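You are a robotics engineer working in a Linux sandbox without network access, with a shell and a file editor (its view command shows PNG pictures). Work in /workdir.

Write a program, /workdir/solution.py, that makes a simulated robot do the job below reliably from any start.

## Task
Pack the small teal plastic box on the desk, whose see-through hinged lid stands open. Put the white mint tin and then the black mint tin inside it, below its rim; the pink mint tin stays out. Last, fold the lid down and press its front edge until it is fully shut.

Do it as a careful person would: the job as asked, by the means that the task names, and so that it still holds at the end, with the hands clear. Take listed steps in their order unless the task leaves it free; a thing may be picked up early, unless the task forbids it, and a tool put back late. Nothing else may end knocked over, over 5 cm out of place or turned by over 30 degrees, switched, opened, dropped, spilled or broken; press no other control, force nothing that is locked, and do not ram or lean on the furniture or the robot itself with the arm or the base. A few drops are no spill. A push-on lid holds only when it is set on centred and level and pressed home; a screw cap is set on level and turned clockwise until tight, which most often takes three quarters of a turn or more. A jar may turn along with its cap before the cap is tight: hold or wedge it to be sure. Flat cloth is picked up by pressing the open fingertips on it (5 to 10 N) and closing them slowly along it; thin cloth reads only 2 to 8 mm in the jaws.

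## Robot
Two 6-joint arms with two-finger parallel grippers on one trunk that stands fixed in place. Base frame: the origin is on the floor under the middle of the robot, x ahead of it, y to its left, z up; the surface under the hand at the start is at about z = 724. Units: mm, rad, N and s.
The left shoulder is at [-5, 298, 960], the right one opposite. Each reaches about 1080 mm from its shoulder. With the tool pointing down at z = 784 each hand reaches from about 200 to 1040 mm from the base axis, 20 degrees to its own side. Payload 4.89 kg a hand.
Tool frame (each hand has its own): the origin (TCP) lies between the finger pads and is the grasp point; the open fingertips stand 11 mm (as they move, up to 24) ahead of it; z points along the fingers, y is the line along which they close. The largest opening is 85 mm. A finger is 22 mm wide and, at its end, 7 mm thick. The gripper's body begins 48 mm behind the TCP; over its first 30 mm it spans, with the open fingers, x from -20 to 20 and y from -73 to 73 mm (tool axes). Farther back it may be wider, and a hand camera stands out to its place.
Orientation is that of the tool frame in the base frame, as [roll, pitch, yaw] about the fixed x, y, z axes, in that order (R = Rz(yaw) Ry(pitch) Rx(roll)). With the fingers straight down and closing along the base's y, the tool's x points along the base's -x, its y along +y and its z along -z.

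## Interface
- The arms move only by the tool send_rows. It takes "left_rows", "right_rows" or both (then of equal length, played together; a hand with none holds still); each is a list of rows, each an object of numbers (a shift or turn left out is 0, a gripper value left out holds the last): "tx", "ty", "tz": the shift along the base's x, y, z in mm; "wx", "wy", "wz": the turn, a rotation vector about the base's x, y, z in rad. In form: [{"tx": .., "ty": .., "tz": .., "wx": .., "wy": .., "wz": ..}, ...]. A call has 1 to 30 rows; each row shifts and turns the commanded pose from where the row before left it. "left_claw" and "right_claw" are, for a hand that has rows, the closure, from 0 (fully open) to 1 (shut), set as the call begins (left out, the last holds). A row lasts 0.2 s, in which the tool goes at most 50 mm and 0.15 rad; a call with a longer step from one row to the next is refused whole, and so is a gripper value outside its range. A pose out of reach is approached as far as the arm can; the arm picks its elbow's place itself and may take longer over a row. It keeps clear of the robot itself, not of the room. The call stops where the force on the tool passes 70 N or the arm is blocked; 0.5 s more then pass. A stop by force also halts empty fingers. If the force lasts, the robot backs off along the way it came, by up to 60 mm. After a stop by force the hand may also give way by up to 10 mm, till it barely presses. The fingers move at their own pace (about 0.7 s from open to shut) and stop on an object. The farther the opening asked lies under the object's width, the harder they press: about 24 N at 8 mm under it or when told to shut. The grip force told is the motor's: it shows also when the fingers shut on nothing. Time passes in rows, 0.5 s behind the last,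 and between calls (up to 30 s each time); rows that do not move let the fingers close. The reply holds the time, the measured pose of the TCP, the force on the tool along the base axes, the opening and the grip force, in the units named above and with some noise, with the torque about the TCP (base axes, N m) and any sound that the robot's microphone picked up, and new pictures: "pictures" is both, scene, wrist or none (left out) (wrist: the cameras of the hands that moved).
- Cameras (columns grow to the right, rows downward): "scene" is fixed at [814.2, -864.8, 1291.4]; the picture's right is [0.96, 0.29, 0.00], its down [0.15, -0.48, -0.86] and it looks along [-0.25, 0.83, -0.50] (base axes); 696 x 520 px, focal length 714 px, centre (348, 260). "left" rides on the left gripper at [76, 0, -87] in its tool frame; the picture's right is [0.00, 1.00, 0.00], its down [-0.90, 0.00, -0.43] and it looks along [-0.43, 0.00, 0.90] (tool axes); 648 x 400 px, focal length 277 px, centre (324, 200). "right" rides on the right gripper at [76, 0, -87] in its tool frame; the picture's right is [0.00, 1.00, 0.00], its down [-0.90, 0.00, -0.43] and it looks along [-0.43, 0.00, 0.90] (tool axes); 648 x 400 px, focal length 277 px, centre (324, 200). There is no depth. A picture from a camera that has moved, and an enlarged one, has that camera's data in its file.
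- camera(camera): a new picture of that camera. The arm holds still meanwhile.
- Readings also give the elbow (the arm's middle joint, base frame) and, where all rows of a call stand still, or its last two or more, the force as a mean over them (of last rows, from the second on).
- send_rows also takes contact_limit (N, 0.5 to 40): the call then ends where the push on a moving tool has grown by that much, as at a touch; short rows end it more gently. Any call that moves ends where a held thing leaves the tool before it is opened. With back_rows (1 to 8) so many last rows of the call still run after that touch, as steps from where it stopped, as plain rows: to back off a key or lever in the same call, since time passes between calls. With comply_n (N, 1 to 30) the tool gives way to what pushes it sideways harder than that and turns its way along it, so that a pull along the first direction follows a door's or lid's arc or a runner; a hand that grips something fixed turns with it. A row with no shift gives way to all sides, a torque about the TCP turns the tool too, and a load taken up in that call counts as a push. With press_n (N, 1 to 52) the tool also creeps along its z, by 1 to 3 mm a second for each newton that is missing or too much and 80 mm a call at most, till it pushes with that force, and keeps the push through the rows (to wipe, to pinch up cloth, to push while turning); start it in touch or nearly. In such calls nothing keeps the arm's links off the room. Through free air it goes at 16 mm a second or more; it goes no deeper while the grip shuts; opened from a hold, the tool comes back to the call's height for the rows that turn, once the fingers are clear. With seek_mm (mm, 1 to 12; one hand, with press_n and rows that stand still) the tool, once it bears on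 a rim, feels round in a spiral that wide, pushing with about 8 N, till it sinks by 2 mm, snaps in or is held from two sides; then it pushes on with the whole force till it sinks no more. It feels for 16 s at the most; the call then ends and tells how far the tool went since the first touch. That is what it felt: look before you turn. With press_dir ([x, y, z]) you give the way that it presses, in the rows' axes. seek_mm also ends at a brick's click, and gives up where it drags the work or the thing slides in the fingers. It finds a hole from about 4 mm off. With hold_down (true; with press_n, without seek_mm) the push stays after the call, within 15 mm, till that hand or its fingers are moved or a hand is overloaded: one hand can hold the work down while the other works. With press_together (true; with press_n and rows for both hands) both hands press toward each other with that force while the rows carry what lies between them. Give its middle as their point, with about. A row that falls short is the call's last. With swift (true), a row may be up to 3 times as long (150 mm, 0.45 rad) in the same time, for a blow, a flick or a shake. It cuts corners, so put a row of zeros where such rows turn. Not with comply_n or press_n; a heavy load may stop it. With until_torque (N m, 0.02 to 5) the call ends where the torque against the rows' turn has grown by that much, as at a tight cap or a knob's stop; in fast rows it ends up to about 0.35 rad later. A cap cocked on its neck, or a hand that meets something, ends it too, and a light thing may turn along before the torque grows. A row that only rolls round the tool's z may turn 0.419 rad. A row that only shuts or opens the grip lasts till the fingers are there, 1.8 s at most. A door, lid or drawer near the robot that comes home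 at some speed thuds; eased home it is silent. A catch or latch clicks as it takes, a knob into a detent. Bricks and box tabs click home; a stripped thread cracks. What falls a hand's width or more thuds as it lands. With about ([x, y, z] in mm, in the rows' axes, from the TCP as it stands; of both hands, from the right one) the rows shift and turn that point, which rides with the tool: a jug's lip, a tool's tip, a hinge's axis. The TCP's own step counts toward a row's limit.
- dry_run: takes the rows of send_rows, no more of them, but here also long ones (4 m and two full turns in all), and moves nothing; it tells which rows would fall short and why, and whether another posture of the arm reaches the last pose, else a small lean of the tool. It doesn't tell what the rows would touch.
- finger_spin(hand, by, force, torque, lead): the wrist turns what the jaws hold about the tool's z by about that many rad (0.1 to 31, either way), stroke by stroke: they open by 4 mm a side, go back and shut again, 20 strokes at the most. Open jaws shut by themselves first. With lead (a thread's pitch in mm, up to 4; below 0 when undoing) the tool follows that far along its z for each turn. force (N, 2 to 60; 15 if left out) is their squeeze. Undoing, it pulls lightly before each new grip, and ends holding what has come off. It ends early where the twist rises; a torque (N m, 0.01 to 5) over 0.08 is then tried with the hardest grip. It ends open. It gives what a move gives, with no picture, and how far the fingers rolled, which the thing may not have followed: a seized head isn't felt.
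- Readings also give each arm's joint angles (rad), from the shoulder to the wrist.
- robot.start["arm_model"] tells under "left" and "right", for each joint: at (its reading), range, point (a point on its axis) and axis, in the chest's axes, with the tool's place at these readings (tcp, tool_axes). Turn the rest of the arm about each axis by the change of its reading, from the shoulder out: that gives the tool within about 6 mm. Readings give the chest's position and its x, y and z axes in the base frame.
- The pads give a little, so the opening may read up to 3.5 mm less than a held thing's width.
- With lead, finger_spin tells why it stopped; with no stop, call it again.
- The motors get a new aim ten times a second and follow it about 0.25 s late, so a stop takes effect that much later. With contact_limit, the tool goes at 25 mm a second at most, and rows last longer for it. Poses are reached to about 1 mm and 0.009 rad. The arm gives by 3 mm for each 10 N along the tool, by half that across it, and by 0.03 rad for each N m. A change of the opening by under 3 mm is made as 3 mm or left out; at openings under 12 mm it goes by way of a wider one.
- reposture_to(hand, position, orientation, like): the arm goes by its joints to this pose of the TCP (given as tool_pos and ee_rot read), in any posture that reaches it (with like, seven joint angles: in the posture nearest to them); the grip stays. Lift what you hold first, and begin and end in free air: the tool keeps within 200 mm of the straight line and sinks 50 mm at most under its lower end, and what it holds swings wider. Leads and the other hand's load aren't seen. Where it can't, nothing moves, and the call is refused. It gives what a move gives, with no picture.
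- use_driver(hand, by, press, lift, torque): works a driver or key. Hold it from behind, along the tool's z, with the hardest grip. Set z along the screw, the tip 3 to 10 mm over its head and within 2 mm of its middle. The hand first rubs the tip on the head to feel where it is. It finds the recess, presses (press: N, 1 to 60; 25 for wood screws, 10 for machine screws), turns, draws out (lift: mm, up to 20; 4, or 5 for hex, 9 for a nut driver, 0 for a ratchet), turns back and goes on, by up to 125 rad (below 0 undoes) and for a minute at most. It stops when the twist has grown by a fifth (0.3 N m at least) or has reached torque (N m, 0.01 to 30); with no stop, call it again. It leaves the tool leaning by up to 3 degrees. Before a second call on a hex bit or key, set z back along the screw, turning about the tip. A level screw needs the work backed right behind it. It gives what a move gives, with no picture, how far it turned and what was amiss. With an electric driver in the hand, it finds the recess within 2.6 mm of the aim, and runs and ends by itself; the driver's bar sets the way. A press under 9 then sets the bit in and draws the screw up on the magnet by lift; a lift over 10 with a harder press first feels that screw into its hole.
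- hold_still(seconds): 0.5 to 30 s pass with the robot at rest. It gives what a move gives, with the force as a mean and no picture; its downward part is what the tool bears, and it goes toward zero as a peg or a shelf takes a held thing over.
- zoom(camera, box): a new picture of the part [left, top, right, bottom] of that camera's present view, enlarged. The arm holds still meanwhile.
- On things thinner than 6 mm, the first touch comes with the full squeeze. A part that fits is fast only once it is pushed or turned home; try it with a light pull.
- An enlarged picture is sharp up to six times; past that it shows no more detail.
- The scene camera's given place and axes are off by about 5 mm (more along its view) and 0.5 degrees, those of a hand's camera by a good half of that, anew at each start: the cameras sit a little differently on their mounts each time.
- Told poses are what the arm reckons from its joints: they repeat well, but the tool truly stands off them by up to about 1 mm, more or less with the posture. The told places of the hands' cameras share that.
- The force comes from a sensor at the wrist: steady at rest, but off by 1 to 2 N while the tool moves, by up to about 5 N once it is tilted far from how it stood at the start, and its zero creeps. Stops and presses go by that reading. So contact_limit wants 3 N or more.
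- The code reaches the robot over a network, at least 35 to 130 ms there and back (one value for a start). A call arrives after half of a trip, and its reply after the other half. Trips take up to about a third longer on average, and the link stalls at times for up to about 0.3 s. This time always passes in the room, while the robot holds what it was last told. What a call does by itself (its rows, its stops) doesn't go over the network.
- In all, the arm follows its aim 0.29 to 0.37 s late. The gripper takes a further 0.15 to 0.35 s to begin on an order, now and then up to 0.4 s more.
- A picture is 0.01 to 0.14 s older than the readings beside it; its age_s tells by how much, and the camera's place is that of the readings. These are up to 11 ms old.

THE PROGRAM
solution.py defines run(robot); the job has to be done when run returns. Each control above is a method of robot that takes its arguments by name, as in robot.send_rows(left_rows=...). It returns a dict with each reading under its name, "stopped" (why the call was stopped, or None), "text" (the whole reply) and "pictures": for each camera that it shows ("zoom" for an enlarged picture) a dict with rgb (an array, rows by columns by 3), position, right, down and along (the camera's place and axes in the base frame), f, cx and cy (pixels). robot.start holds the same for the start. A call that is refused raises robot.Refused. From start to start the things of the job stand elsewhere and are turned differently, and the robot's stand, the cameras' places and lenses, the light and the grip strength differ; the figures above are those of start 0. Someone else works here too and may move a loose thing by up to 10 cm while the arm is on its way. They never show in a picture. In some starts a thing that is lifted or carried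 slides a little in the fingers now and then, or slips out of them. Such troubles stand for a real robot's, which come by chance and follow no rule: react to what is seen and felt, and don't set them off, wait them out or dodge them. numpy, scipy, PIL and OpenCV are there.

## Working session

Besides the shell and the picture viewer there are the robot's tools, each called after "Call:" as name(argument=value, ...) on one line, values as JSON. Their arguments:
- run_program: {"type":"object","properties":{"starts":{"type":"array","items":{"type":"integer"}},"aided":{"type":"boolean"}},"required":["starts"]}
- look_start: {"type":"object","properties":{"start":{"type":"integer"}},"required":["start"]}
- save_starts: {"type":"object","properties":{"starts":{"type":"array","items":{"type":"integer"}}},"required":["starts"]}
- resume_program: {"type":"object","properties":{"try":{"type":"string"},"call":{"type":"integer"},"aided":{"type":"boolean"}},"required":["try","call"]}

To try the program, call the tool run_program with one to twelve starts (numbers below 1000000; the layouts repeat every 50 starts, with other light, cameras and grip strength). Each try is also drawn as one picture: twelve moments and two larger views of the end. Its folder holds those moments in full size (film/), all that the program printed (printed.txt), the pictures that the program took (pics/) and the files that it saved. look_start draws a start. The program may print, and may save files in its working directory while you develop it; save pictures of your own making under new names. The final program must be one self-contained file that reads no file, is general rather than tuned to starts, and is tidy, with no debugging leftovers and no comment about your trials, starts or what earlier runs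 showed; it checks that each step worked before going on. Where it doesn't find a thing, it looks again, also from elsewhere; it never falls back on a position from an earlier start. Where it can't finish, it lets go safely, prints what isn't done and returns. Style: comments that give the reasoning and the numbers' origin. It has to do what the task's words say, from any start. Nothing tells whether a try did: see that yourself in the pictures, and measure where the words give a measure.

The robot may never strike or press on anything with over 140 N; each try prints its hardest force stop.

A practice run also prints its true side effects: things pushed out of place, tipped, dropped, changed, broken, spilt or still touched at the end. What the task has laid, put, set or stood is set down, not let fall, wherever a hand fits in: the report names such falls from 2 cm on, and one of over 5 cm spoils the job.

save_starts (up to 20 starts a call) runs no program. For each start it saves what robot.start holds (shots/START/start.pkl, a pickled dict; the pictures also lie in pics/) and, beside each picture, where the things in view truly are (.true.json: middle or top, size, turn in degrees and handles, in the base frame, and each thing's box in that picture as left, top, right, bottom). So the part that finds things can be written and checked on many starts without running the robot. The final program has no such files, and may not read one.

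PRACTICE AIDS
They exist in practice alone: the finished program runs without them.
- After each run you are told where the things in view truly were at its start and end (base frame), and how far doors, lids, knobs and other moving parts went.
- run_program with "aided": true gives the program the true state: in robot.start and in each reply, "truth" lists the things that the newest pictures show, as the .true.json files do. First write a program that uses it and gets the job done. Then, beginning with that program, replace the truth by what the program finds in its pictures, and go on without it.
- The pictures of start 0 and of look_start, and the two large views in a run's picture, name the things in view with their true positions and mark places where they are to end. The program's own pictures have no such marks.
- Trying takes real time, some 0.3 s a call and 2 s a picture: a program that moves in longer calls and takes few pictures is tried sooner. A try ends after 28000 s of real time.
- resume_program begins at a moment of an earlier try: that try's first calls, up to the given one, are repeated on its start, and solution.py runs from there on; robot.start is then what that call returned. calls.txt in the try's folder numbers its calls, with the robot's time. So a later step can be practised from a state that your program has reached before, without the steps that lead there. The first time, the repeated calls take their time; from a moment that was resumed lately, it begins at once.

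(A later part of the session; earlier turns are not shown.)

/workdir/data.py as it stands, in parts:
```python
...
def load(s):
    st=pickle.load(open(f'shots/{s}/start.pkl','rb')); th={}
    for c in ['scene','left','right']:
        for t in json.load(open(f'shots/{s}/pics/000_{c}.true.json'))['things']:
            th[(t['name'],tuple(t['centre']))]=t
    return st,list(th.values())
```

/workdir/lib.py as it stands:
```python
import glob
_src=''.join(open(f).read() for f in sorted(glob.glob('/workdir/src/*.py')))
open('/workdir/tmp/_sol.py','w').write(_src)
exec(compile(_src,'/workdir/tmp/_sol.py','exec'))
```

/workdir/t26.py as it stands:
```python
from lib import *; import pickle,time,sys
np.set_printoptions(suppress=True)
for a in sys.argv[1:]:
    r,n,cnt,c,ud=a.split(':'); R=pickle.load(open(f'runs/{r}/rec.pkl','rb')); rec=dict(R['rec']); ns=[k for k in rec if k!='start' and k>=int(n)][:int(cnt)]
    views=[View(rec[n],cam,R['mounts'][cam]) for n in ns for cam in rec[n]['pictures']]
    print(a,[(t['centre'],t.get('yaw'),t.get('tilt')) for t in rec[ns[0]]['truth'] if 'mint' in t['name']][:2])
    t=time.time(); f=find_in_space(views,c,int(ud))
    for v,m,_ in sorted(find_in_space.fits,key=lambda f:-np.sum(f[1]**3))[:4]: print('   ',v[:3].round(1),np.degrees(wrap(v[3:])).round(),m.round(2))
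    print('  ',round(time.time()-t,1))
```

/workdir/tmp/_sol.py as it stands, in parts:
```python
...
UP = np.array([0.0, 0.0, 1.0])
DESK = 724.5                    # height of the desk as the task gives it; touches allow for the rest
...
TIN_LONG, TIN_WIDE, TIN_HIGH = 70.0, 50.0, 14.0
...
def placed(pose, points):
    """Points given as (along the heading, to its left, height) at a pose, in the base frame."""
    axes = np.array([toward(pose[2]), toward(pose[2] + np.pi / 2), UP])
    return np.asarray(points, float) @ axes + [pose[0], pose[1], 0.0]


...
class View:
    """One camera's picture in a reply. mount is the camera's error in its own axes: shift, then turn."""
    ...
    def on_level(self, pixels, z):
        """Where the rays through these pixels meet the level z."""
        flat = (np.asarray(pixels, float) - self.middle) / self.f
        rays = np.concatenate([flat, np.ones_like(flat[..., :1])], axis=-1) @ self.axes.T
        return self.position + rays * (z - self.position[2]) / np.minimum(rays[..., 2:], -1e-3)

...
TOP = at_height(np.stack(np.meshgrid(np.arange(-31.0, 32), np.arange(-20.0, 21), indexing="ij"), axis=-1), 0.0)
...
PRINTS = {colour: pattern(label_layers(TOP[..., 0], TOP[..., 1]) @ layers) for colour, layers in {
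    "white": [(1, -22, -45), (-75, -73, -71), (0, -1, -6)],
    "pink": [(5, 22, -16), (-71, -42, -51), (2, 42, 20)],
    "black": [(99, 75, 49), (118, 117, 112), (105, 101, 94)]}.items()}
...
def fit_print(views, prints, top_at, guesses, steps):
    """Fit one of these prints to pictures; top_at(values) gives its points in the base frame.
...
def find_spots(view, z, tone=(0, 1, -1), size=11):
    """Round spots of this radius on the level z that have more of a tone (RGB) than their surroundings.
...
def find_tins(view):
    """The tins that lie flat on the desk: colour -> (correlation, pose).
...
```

View /workdir/tmp/a.png

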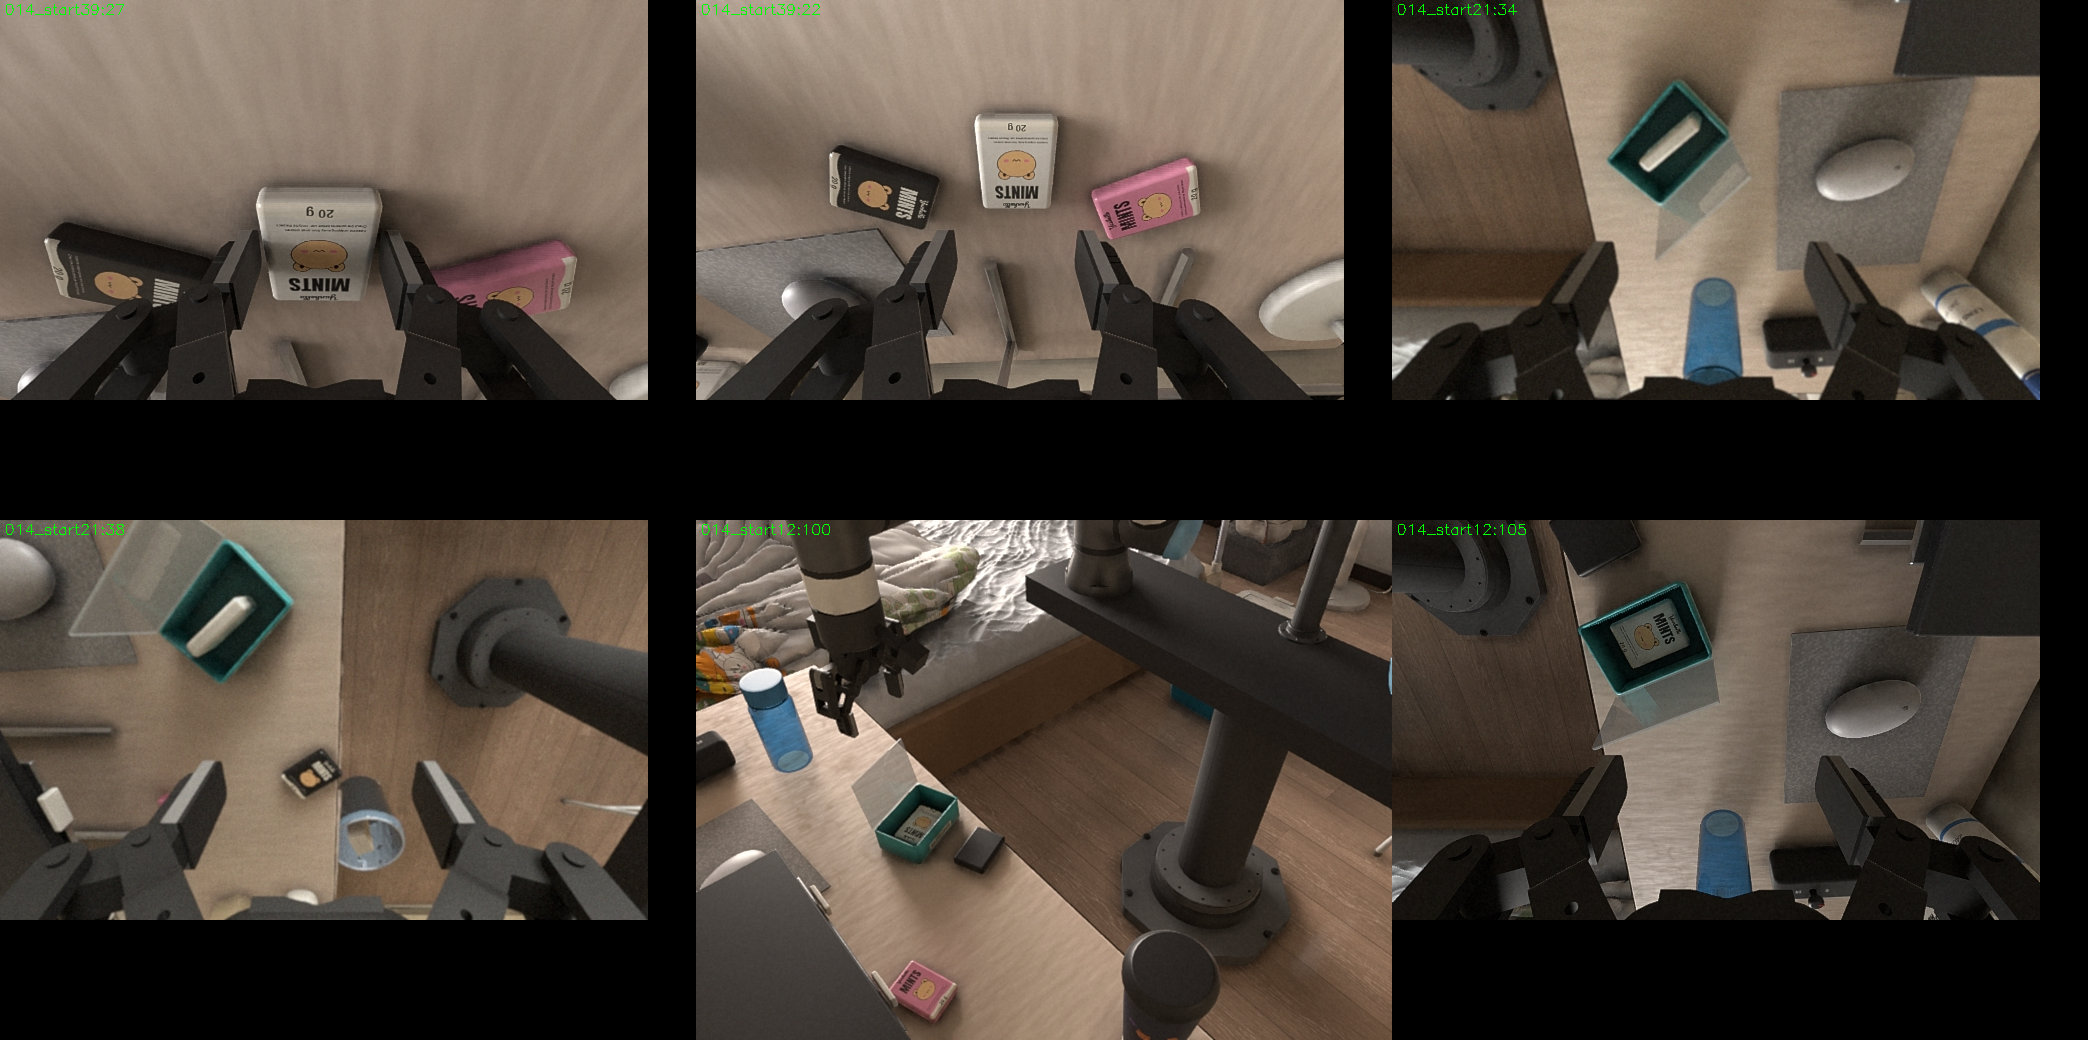

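```bash
cd /workdir && cat > t29.py <<'EOF'
from lib import *; import pickle,glob,re
np.set_printoptions(suppress=True); top=TOP + (DESK + TIN_HIGH) * UP
R=pickle.load(open('runs/014_start39/rec.pkl','rb')); v=View(dict(R['rec'])[27],'right',R['mounts']['right'])
print([s.round() for s in find_spots(v,DESK+TIN_HIGH)])
print(fit_print([v],PRINTS,lambda p:placed(p,top),[np.array([828,-43,np.radians(-6)])],np.array([1,1,.04])))
# all pictures at the grip: match from the true pose
out=[]
for f in sorted(glob.glob('runs/01[0-4]*/rec.pkl')):
    R=pickle.load(open(f,'rb'))
    for n,r in R['rec'][1:]:
        cam=list(r['pictures'])[0]; v=View(r,cam,R['mounts'][cam])
        if v.position[2]>850 or not r['truth']: continue
        tcp=v.on_level(v.middle+[0,75],738); t=min([t for t in r['truth'] if 'mint' in t['name']],key=lambda t:np.hypot(*(tcp-t['centre'])[:2]),default=None)
        if t is None or np.hypot(*(tcp-t['centre'])[:2])>20 or t['centre'][2]>733 or t['tilt']: continue
        p,(m,),c=fit_print([v],PRINTS,lambda p:placed(p,top),[np.array([*t['centre'][:2],np.radians(t['yaw']+k)]) for k in (90,-90)],np.array([1,1,.04]))
        out.append((round(m,2),c,c in find_tins(v),f[5:-8],n))
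out.sort(); print(len(out),[o for o in out if not o[2]][::3],np.percentile([o[0] for o in out],[0,10,50]))
EOF
python3 t29.py; python3 t26.py 014_start12:75:4:black:1 014_start12:105:4:black:1
```

```text
[array([824., -42., 738.])]
(array([828.52036483, -43.17224501,  -0.11328319]), array([0.59022691]), 'white')
119 [(np.float64(0.58), 'white', False, '014_start39', 91), (np.float64(0.58), 'white', False, '014_start39', 219), (np.float64(0.59), 'white', False, '014_start39', 27), (np.float64(0.59), 'white', False, '014_start39', 75), (np.float64(0.59), 'white', False, '014_start39', 203), (np.float64(0.61), 'white', False, '014_start39', 139)] [0.58 0.59 0.9 ]
014_start12:75:4:black:1 []
    [690.8 -27.6 733.9] [21.  2.  8.] [0.79 0.78 0.79 0.79]
    [692.1 -26.8 735.3] [-159.   -8.   -7.] [0.79 0.77 0.77 0.78]
    [698.9 -28.2 747.3] [31. 33.  6.] [0.72 0.67 0.8  0.72]
    [696.1 -24.4 728.6] [-165.   24.  -10.] [0.77 0.67 0.71 0.73]
   2.5
014_start12:105:4:black:1 []
    [691.1 -31.2 736.3] [-161.    4.  -19.] [0.65 0.68 0.82 0.82]
    [691.1 -31.3 736.4] [-162.    4.  -19.] [0.65 0.68 0.82 0.82]
    [ 693.2 -138.1  744.1] [112.   2.  67.] [0.67 0.77 0.84 0.67]
    [ 772.8 -105.8  748.2] [111.   0. -68.] [0.81 0.53 0.61 0.72]
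   2.1
```

```bash
cd /workdir && cat build.sh && cat ed.py && wc -l src/*.py && cat src/a_head.py src/b_see.py
```

```text
#!/bin/bash
cd /workdir; cat src/*.py > solution.py; [ "$1" = final ] || cat dev_tail.py >> solution.py; [ "$1" = drop ] && cat dev_drop.py >> solution.py; python3 -m py_compile solution.py && wc -l solution.py
def sub(f,a,b):
    s=open(f).read(); assert s.count(a)==1,(f,a[:50],s.count(a)); open(f,'w').write(s.replace(a,b))
def between(f,a,b,new):
    s=open(f).read(); i=s.index(a); j=s.index(b,i) if b else len(s); open(f,'w').write(s[:i]+new+s[j:])
A,B,C,D,E=['/workdir/src/'+n+'.py' for n in ('a_head','b_see','c_box','d_hand','e_job')]
   91 src/a_head.py
  224 src/b_see.py
  118 src/c_box.py
  196 src/d_hand.py
  490 src/e_job.py
 1119 total
"""Pack the white and then the black mint tin into the teal box and shut its lid.

The box is 104 x 69 mm inside and a finger is 14 mm thick, so a tin only goes in when it is held by
its two ends, lengthwise in the box, with the hand camera on the side away from the lid. The right
hand does that. A tin that it cannot reach, or cannot take that way, is first moved to a free place.

Lengths are in mm. A "pose" is (x, y, heading): for a hand, the heading points from the fingers to
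the camera; for a tin, along its long side; for the box, from the hinge to the front.
"""
from contextlib import suppress
from itertools import product
from typing import NamedTuple

import cv2
import numpy as np
from scipy import ndimage
from scipy.optimize import least_squares
from scipy.sparse import coo_matrix
from scipy.sparse.csgraph import dijkstra
from scipy.spatial import ConvexHull
from scipy.spatial.transform import Rotation

UP = np.array([0.0, 0.0, 1.0])
DESK = 724.5                    # height of the desk as the task gives it; touches allow for the rest
AREA = np.array([480.0, 940.0, -520.0, 380.0])   # x0, x1, y0, y1: the desk within the arms' reach
CELL = 2.0                      # maps of the desk cover AREA and a hand's width round it
GRID = np.moveaxis(np.mgrid[AREA[0] - 130:AREA[1] + 130:CELL, AREA[2] - 130:AREA[3] + 130:CELL], 0, -1)
CAMERAS = ("right", "left", "scene")

# The things, measured in close pictures.
TIN_LONG, TIN_WIDE, TIN_HIGH = 70.0, 50.0, 14.0
BOX_LONG, BOX_WIDE, BOX_HIGH, BOX_WALL = 110.0, 75.0, 40.0, 3.0
LID_LONG, LID_THICK = 83.0, 4.0  # hinge to front edge; it turns about the middle of its thickness
LID_OPEN = np.radians(100)      # where the open lid stands; its stop is 10 degrees farther back
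RIM = DESK + BOX_HIGH
HINGE_Z = RIM + LID_THICK / 2
TALL = DESK + 180               # no cup, bottle or laptop on the desk stands higher
MARKS = np.array([[-25.0, 0, DESK + TIN_HIGH], [25.0, 0, DESK + TIN_HIGH]])   # two points on a tin's top


class Trouble(Exception):
    """A step did not work; the text says what was seen or felt."""


def wrap(angle):
    return (angle + np.pi) % (2 * np.pi) - np.pi


def toward(heading):
    return np.array([np.cos(heading), np.sin(heading), 0.0])


def placed(pose, points):
    """Points given as (along the heading, to its left, height) at a pose, in the base frame."""
    axes = np.array([toward(pose[2]), toward(pose[2] + np.pi / 2), UP])
    return np.asarray(points, float) @ axes + [pose[0], pose[1], 0.0]


def offset(pose, other):
    """Where other places lie from a pose: along its heading, and to its left."""
    return placed((0, 0, -pose[2]), at_height(np.asarray(other)[..., :2] - pose[:2], 0))[..., :2]


def shifted(pose, ahead=0.0, turn=0.0):
    return np.array([*placed(pose, [ahead, 0, 0])[:2], pose[2] + turn])


def at_height(points, z):
    return np.concatenate([points[..., :2], np.full_like(points[..., :1], z)], axis=-1)


def within(points, area):
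    return np.all((points[..., :2] > area[0::2]) & (points[..., :2] < area[1::2]), axis=-1)


def outline(half_x, half_y, z, step=3.0):
    """Points round a level rectangle whose corners are rounded by 4 mm, as the things' are."""
    arcs = [(sx * (half_x - 4) + 4 * np.cos(a), sy * (half_y - 4) + 4 * np.sin(a))
            for k, (sx, sy) in enumerate([(1, 1), (-1, 1), (-1, -1), (1, -1)])
            for a in np.linspace(k, k + 1, 3) * np.pi / 2]
    return at_height(np.concatenate([np.linspace(p, q, int(np.hypot(*np.subtract(q, p)) / step) + 1, endpoint=False)
                                     for p, q in zip(arcs, arcs[1:] + arcs[:1])]), z)


def lid_points(opening, radii, across, face=0.0):
    """Points of the lid in the box's frame; face is their distance from its middle plane, outward."""
    opening, r, s = np.broadcast_arrays(opening, radii, across)
    cos, sin = np.cos(opening), np.sin(opening)
    return np.stack([r * cos - face * sin - BOX_WIDE / 2, s, HINGE_Z + r * sin + face * cos], axis=-1)


# ---------------------------------------------------------------- seeing

class View:
    """One camera's picture in a reply. mount is the camera's error in its own axes: shift, then turn."""

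    def __init__(self, reply, camera, mount):
        self.camera, self.picture = camera, reply["pictures"][camera]
        self.rgb = np.asarray(self.picture["rgb"], np.float32)
        self.f = self.picture["f"]
        self.middle = np.array([self.picture["cx"], self.picture["cy"]]) - 0.5   # in array indices
        self.set_mount(mount)

    def set_mount(self, mount):
        told = np.array([self.picture[k] for k in ("right", "down", "along")], float).T
        self.position = self.picture["position"] + told @ mount[:3]
        self.axes = told @ Rotation.from_rotvec(mount[3:]).as_matrix()

    def pixels(self, points):
        local = (np.asarray(points) - self.position) @ self.axes
        return self.middle + self.f * local[..., :2] / np.maximum(local[..., 2:], 1.0)

    def on_level(self, pixels, z):
        """Where the rays through these pixels meet the level z."""
        flat = (np.asarray(pixels, float) - self.middle) / self.f
        rays = np.concatenate([flat, np.ones_like(flat[..., :1])], axis=-1) @ self.axes.T
        return self.position + rays * (z - self.position[2]) / np.minimum(rays[..., 2:], -1e-3)

    def shows(self, points, border=1):
        """Whether points lie in the picture, and not in the lower corners that the own fingers fill."""
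        pixels = self.pixels(points)
        right, down = np.moveaxis((pixels - self.middle) / self.f, -1, 0)
        fingers = (down > 0.13) & (abs(right) > 0.33) & (down > 0.6 * abs(right) - 0.2) & (self.camera != "scene")
        return np.all((pixels > border) & (pixels < np.array(self.rgb.shape[1::-1]) - 1 - border), axis=-1) & ~fingers

    def sample(self, image, points, shift=0.0):
        """The image's values at a 2-D array of points, or so many pixels beside them."""
        return cv2.remap(image, (self.pixels(points) + shift).astype(np.float32), None, cv2.INTER_LINEAR,
                         borderMode=cv2.BORDER_REPLICATE)

    def blurred(self, point, mm):
        """The picture, smoothed by about so many mm at the distance of this point."""
        return cv2.GaussianBlur(self.rgb, (0, 0), max(0.5, mm * self.f / np.linalg.norm(point - self.position)))


def label_layers(along, across):
    """How much of the bear's face, of the lettering and of the pale foot band lies at these points.

    All three tins carry this print; its measures come from a straightened close picture. along runs
    toward the word MINTS. It is blurred by 1.3 mm, about as the pictures are.
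    """
    grid = np.arange(-40, 40, 0.25) + 0.125
    a, c = np.meshgrid(grid, grid, indexing="ij")
    face = (((a + 5.5) / 10.0) ** 2 + (c / 12.5) ** 2 < 1) | (np.hypot(a - 2.9, abs(c) - 8.2) < 3.6)
    ink = (0.75 * ((abs(a - 17.8) < 5.7) & (abs(c) < 15.3)) + 0.3 * ((abs(a - 29.3) < 2.8) & (abs(c) < 10))
           + 0.15 * ((abs(a + 22.8) < 2.2) & (abs(c) < 18)))
    at = (np.array([along, across]) - grid[0]) * 4
    return np.stack([ndimage.map_coordinates(ndimage.gaussian_filter(layer.astype(float), 5.2), at, order=1)
                     for layer in (face, ink, a < -28.8)], axis=-1)


def pattern(colours):
    """Colours at the TOP points without their mean and the light's slope, scaled to length 1."""
    colours = colours.reshape(-1, 3)
    rest = np.ravel(colours - PLAIN @ (PLAIN.T @ colours))
    return rest / np.sqrt(rest @ rest + len(rest))   # one grey level is added, so that a blank patch matches nothing


# Fitting points on a tin's flat top, 1 mm apart.
TOP = at_height(np.stack(np.meshgrid(np.arange(-31.0, 32), np.arange(-20.0, 21), indexing="ij"), axis=-1), 0.0)
PLAIN = np.linalg.qr(at_height(TOP, 1.0).reshape(-1, 3))[0]
# By how much face, lettering and foot band differ from the tin's own colour (RGB, in close pictures).
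PRINTS = {colour: pattern(label_layers(TOP[..., 0], TOP[..., 1]) @ layers) for colour, layers in {
    "white": [(1, -22, -45), (-75, -73, -71), (0, -1, -6)],
    "pink": [(5, 22, -16), (-71, -42, -51), (2, 42, 20)],
    "black": [(99, 75, 49), (118, 117, 112), (105, 101, 94)]}.items()}
FACE = 4.5                      # the middle of the face, with its ears, lies this far behind the tin's
# A tin that has tumbled shows its plain underside. That is known by its outline, with 6 of the surroundings.
ROUND_TOP = TOP * [41 / 31, 31 / 20, 0]
PALE = pattern(np.clip(0.5 + np.min([TIN_LONG / 2, TIN_WIDE / 2] - abs(ROUND_TOP[..., :2]), axis=-1) / 4, 0, 1)[..., None] * [70, 85, 100])
UNDERSIDES = {"white": PALE, "black": -PALE}
HEADINGS = np.radians(np.arange(0, 360, 15))


def fit_print(views, prints, top_at, guesses, steps):
    """Fit one of these prints to pictures; top_at(values) gives its points in the base frame.

    Starts from the best of the guesses; steps are the values' changes that move the top by about 1 mm.
    Returns the values, each picture's correlation with the print, and the colour.
    """
    images = [view.blurred(top_at(guesses[0]).mean(axis=(0, 1)), 1.1) for view in views]
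    colours, prints = list(prints), np.array(list(prints.values()))

    def seen(values):
        top = top_at(values)
        return np.array([pattern(view.sample(image, top)) for view, image in zip(views, images)])

    def scores(values):   # cubed, so that pictures in which the tin is hidden count for little
        return np.sum((seen(values) @ prints.T) ** 3, axis=0)

    values = np.array(max(guesses, key=lambda guess: scores(guess).max()), float)
    for _ in range(15):   # Gauss-Newton, with slopes over a whole step: the picture is grainy
        now, best = seen(values), prints[np.argmax(scores(values))]
        weights = np.maximum(now @ best, 0.01)[:, None]
        slopes = np.array([np.ravel(weights * (seen(values + d) - seen(values - d))) for d in np.diag(steps) / 2]).T
        change = np.clip(np.linalg.lstsq(slopes, np.ravel(weights * (best - weights * now)), rcond=None)[0], -2, 2)
        values += change * steps
        if abs(change).max() < 0.03:
            break
    best = np.argmax(scores(values))
    return values, seen(values) @ prints[best], colours[best]


def find_spots(view, z, tone=(0, 1, -1), size=11):
    """Round spots of this radius on the level z that have more of a tone (RGB) than their surroundings.

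    The likeliest come first. The bear's face is such a spot: it is yellower than any of the tins.
    """
    level = at_height(GRID, z)
    flat = view.sample(view.blurred(view.on_level(view.middle, z), 1.2), level) @ np.float32(tone)
    radius = CELL * np.hypot(*np.mgrid[-size:size + 1, -size:size + 1])
    disc = (radius <= 1.5 * size + 2.5).astype(np.float32)
    spot = np.clip(0.5 + (size - radius) / 3, 0, 1)
    spot = (spot - np.average(spot, weights=disc)) * disc
    spread = cv2.filter2D(flat ** 2, -1, disc) - cv2.filter2D(flat, -1, disc) ** 2 / disc.sum()
    # The added 9 a pixel stands for the grain: it keeps the bare desk from scoring.
    score = cv2.filter2D(flat, -1, spot / np.linalg.norm(spot)) / np.sqrt(abs(spread) + 9 * disc.sum())
    peaks = np.argwhere((score == ndimage.maximum_filter(score, 9)) & (score > 0.5)
                        & view.shows(level, 8) & within(level, AREA))
    return [level[i, j] for i, j in sorted(peaks, key=lambda p: -score[tuple(p)])[:8]]


def find_tins(view):
    """The tins that lie flat on the desk: colour -> (correlation, pose).

    A tin matches its print by 0.8 and more, other things by under 0.6.
    """
    top, found = TOP + (DESK + TIN_HIGH) * UP, {}
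    for x, y, _ in find_spots(view, DESK + TIN_HIGH):
        guesses = [shifted((x, y, heading), FACE) for heading in HEADINGS]
        pose, (match,), colour = fit_print([view], PRINTS, lambda p: placed(p, top), guesses, np.array([1, 1, 0.04]))
        if match > found.get(colour, (0.72,))[0] and view.shows(placed(pose, MARKS), 10).all():
            found[colour] = (match, pose)
    return found


class Lie(NamedTuple):
    """How a tin lies in space; normal stands on the face that is seen."""
    middle: np.ndarray
    heading: float
    normal: np.ndarray
    upside_down: bool = False


def find_in_space(views, colour, upside_down=False):
    """The Lie of a tin, however it is tilted, or None.

    One picture finds the print or the underside; the others then settle how far away it is and which way it tilts.
    """
    points, prints, spot = TOP + [FACE, 0, 0], PRINTS, ()
    if upside_down:
        points, prints, spot = ROUND_TOP, UNDERSIDES, ((0, 0, 1 if colour == "white" else -1), 32)

    def top_at(values):   # the place of the spot, then heading, pitch and roll
        return points @ Rotation.from_euler("ZYX", values[3:]).as_matrix().T + values[:3]

    steps = np.array([1, 1, 1.5, 0.04, 0.06, 0.08])
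    tilts = [(0, 0)] + [np.radians(angle) * axis for angle in (-90, -70, -50, -25, 25, 50, 70, 90) for axis in np.eye(2)]
    fits = []
    for view in views:
        for place in find_spots(view, DESK + 25, *spot)[:4]:
            guesses = [(*place, heading, *tilt) for heading in HEADINGS for tilt in tilts]
            values, (match,), seen = fit_print([view], prints, top_at, guesses, steps)
            if seen == colour and match > 0.7:
                guesses = [(*view.on_level(view.pixels(values[:3]), DESK + height), values[3], *tilt)
                           for height in range(14, 57, 6) for tilt in (values[4:], *tilts)]
                fits.append(fit_print(views, {colour: prints[colour]}, top_at, guesses, steps))
    find_in_space.fits = fits
    values, matches, _ = max(fits, key=lambda fit: np.sum(fit[1] ** 3), default=(None, np.zeros(1), None))
    find_in_space.info = matches.round(2).tolist()
    # An outline is less telling than the print: the mouse and the box's dark inside match it by up to 0.78.
    if (np.median(matches) < 0.82) if upside_down else (matches.max() < 0.75):
        return None
    top, normal = top_at(values).mean(axis=(0, 1)), Rotation.from_euler("ZYX", values[3:]).apply(UP)
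    normal *= np.sign(normal @ (views[np.argmax(matches)].position - top))   # the fit can't tell the print from its mirror image
    return Lie(top - TIN_HIGH / 2 * normal, values[3], normal, upside_down)


def marked_pose(view, pixels):
    """The pose of a tin on the desk whose MARKS a picture shows at these pixels."""
    foot, head = view.on_level(pixels, DESK + TIN_HIGH)
    return np.array([*(foot + head)[:2] / 2, np.arctan2(*(head - foot)[1::-1])])


def calibrate(sightings):
    """The cameras' mount errors, from tins seen on the desk: (view, colour, pixels of MARKS) each.

    The told cameras are off by about 3 mm and 0.3 degrees, the scene camera by twice that, which is
    more than the fingers have to spare in the box. The true mounts are those with which all pictures
    put a tin in the same place. A tin may be moved meanwhile, so places are told apart.
    """
    places, marks = [], []
    for view, colour, pixels in sorted(sightings, key=lambda sighting: sighting[0].camera == "scene"):
        pose = marked_pose(view, pixels)
        apart = 60 if view.camera == "scene" else 20   # it looks from afar and at a slant
        same = [k for k, (c, p) in enumerate(places)
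                if c == colour and np.hypot(*(p - pose)[:2]) < apart and abs(wrap(p[2] - pose[2])) < apart / 300]
        if not same:
            places.append((colour, pose))
        marks.append((view, same[0] if same else len(places) - 1, pixels))

    def misfit(values):
        mounts, poses = values[:18].reshape(3, 6), values[18:].reshape(-1, 3)
        errors = [(mounts / np.outer([1, 1, 2], [3, 3, 3, 0.006, 0.006, 0.006])).ravel()]
        for view, k, pixels in marks:
            view.set_mount(mounts[CAMERAS.index(view.camera)])
            errors.append((view.pixels(placed(poses[k], MARKS)) - pixels).ravel() / 0.4)   # good to 0.4 pixels
        return np.concatenate(errors)

    values = np.concatenate([np.zeros(18), *(pose for _, pose in places)])
    for loss in ("soft_l1", "cauchy"):
        values = least_squares(misfit, values, loss=loss, f_scale=1.5, x_scale="jac", max_nfev=25).x
    return dict(zip(CAMERAS, values[:18].reshape(3, 6)))
```

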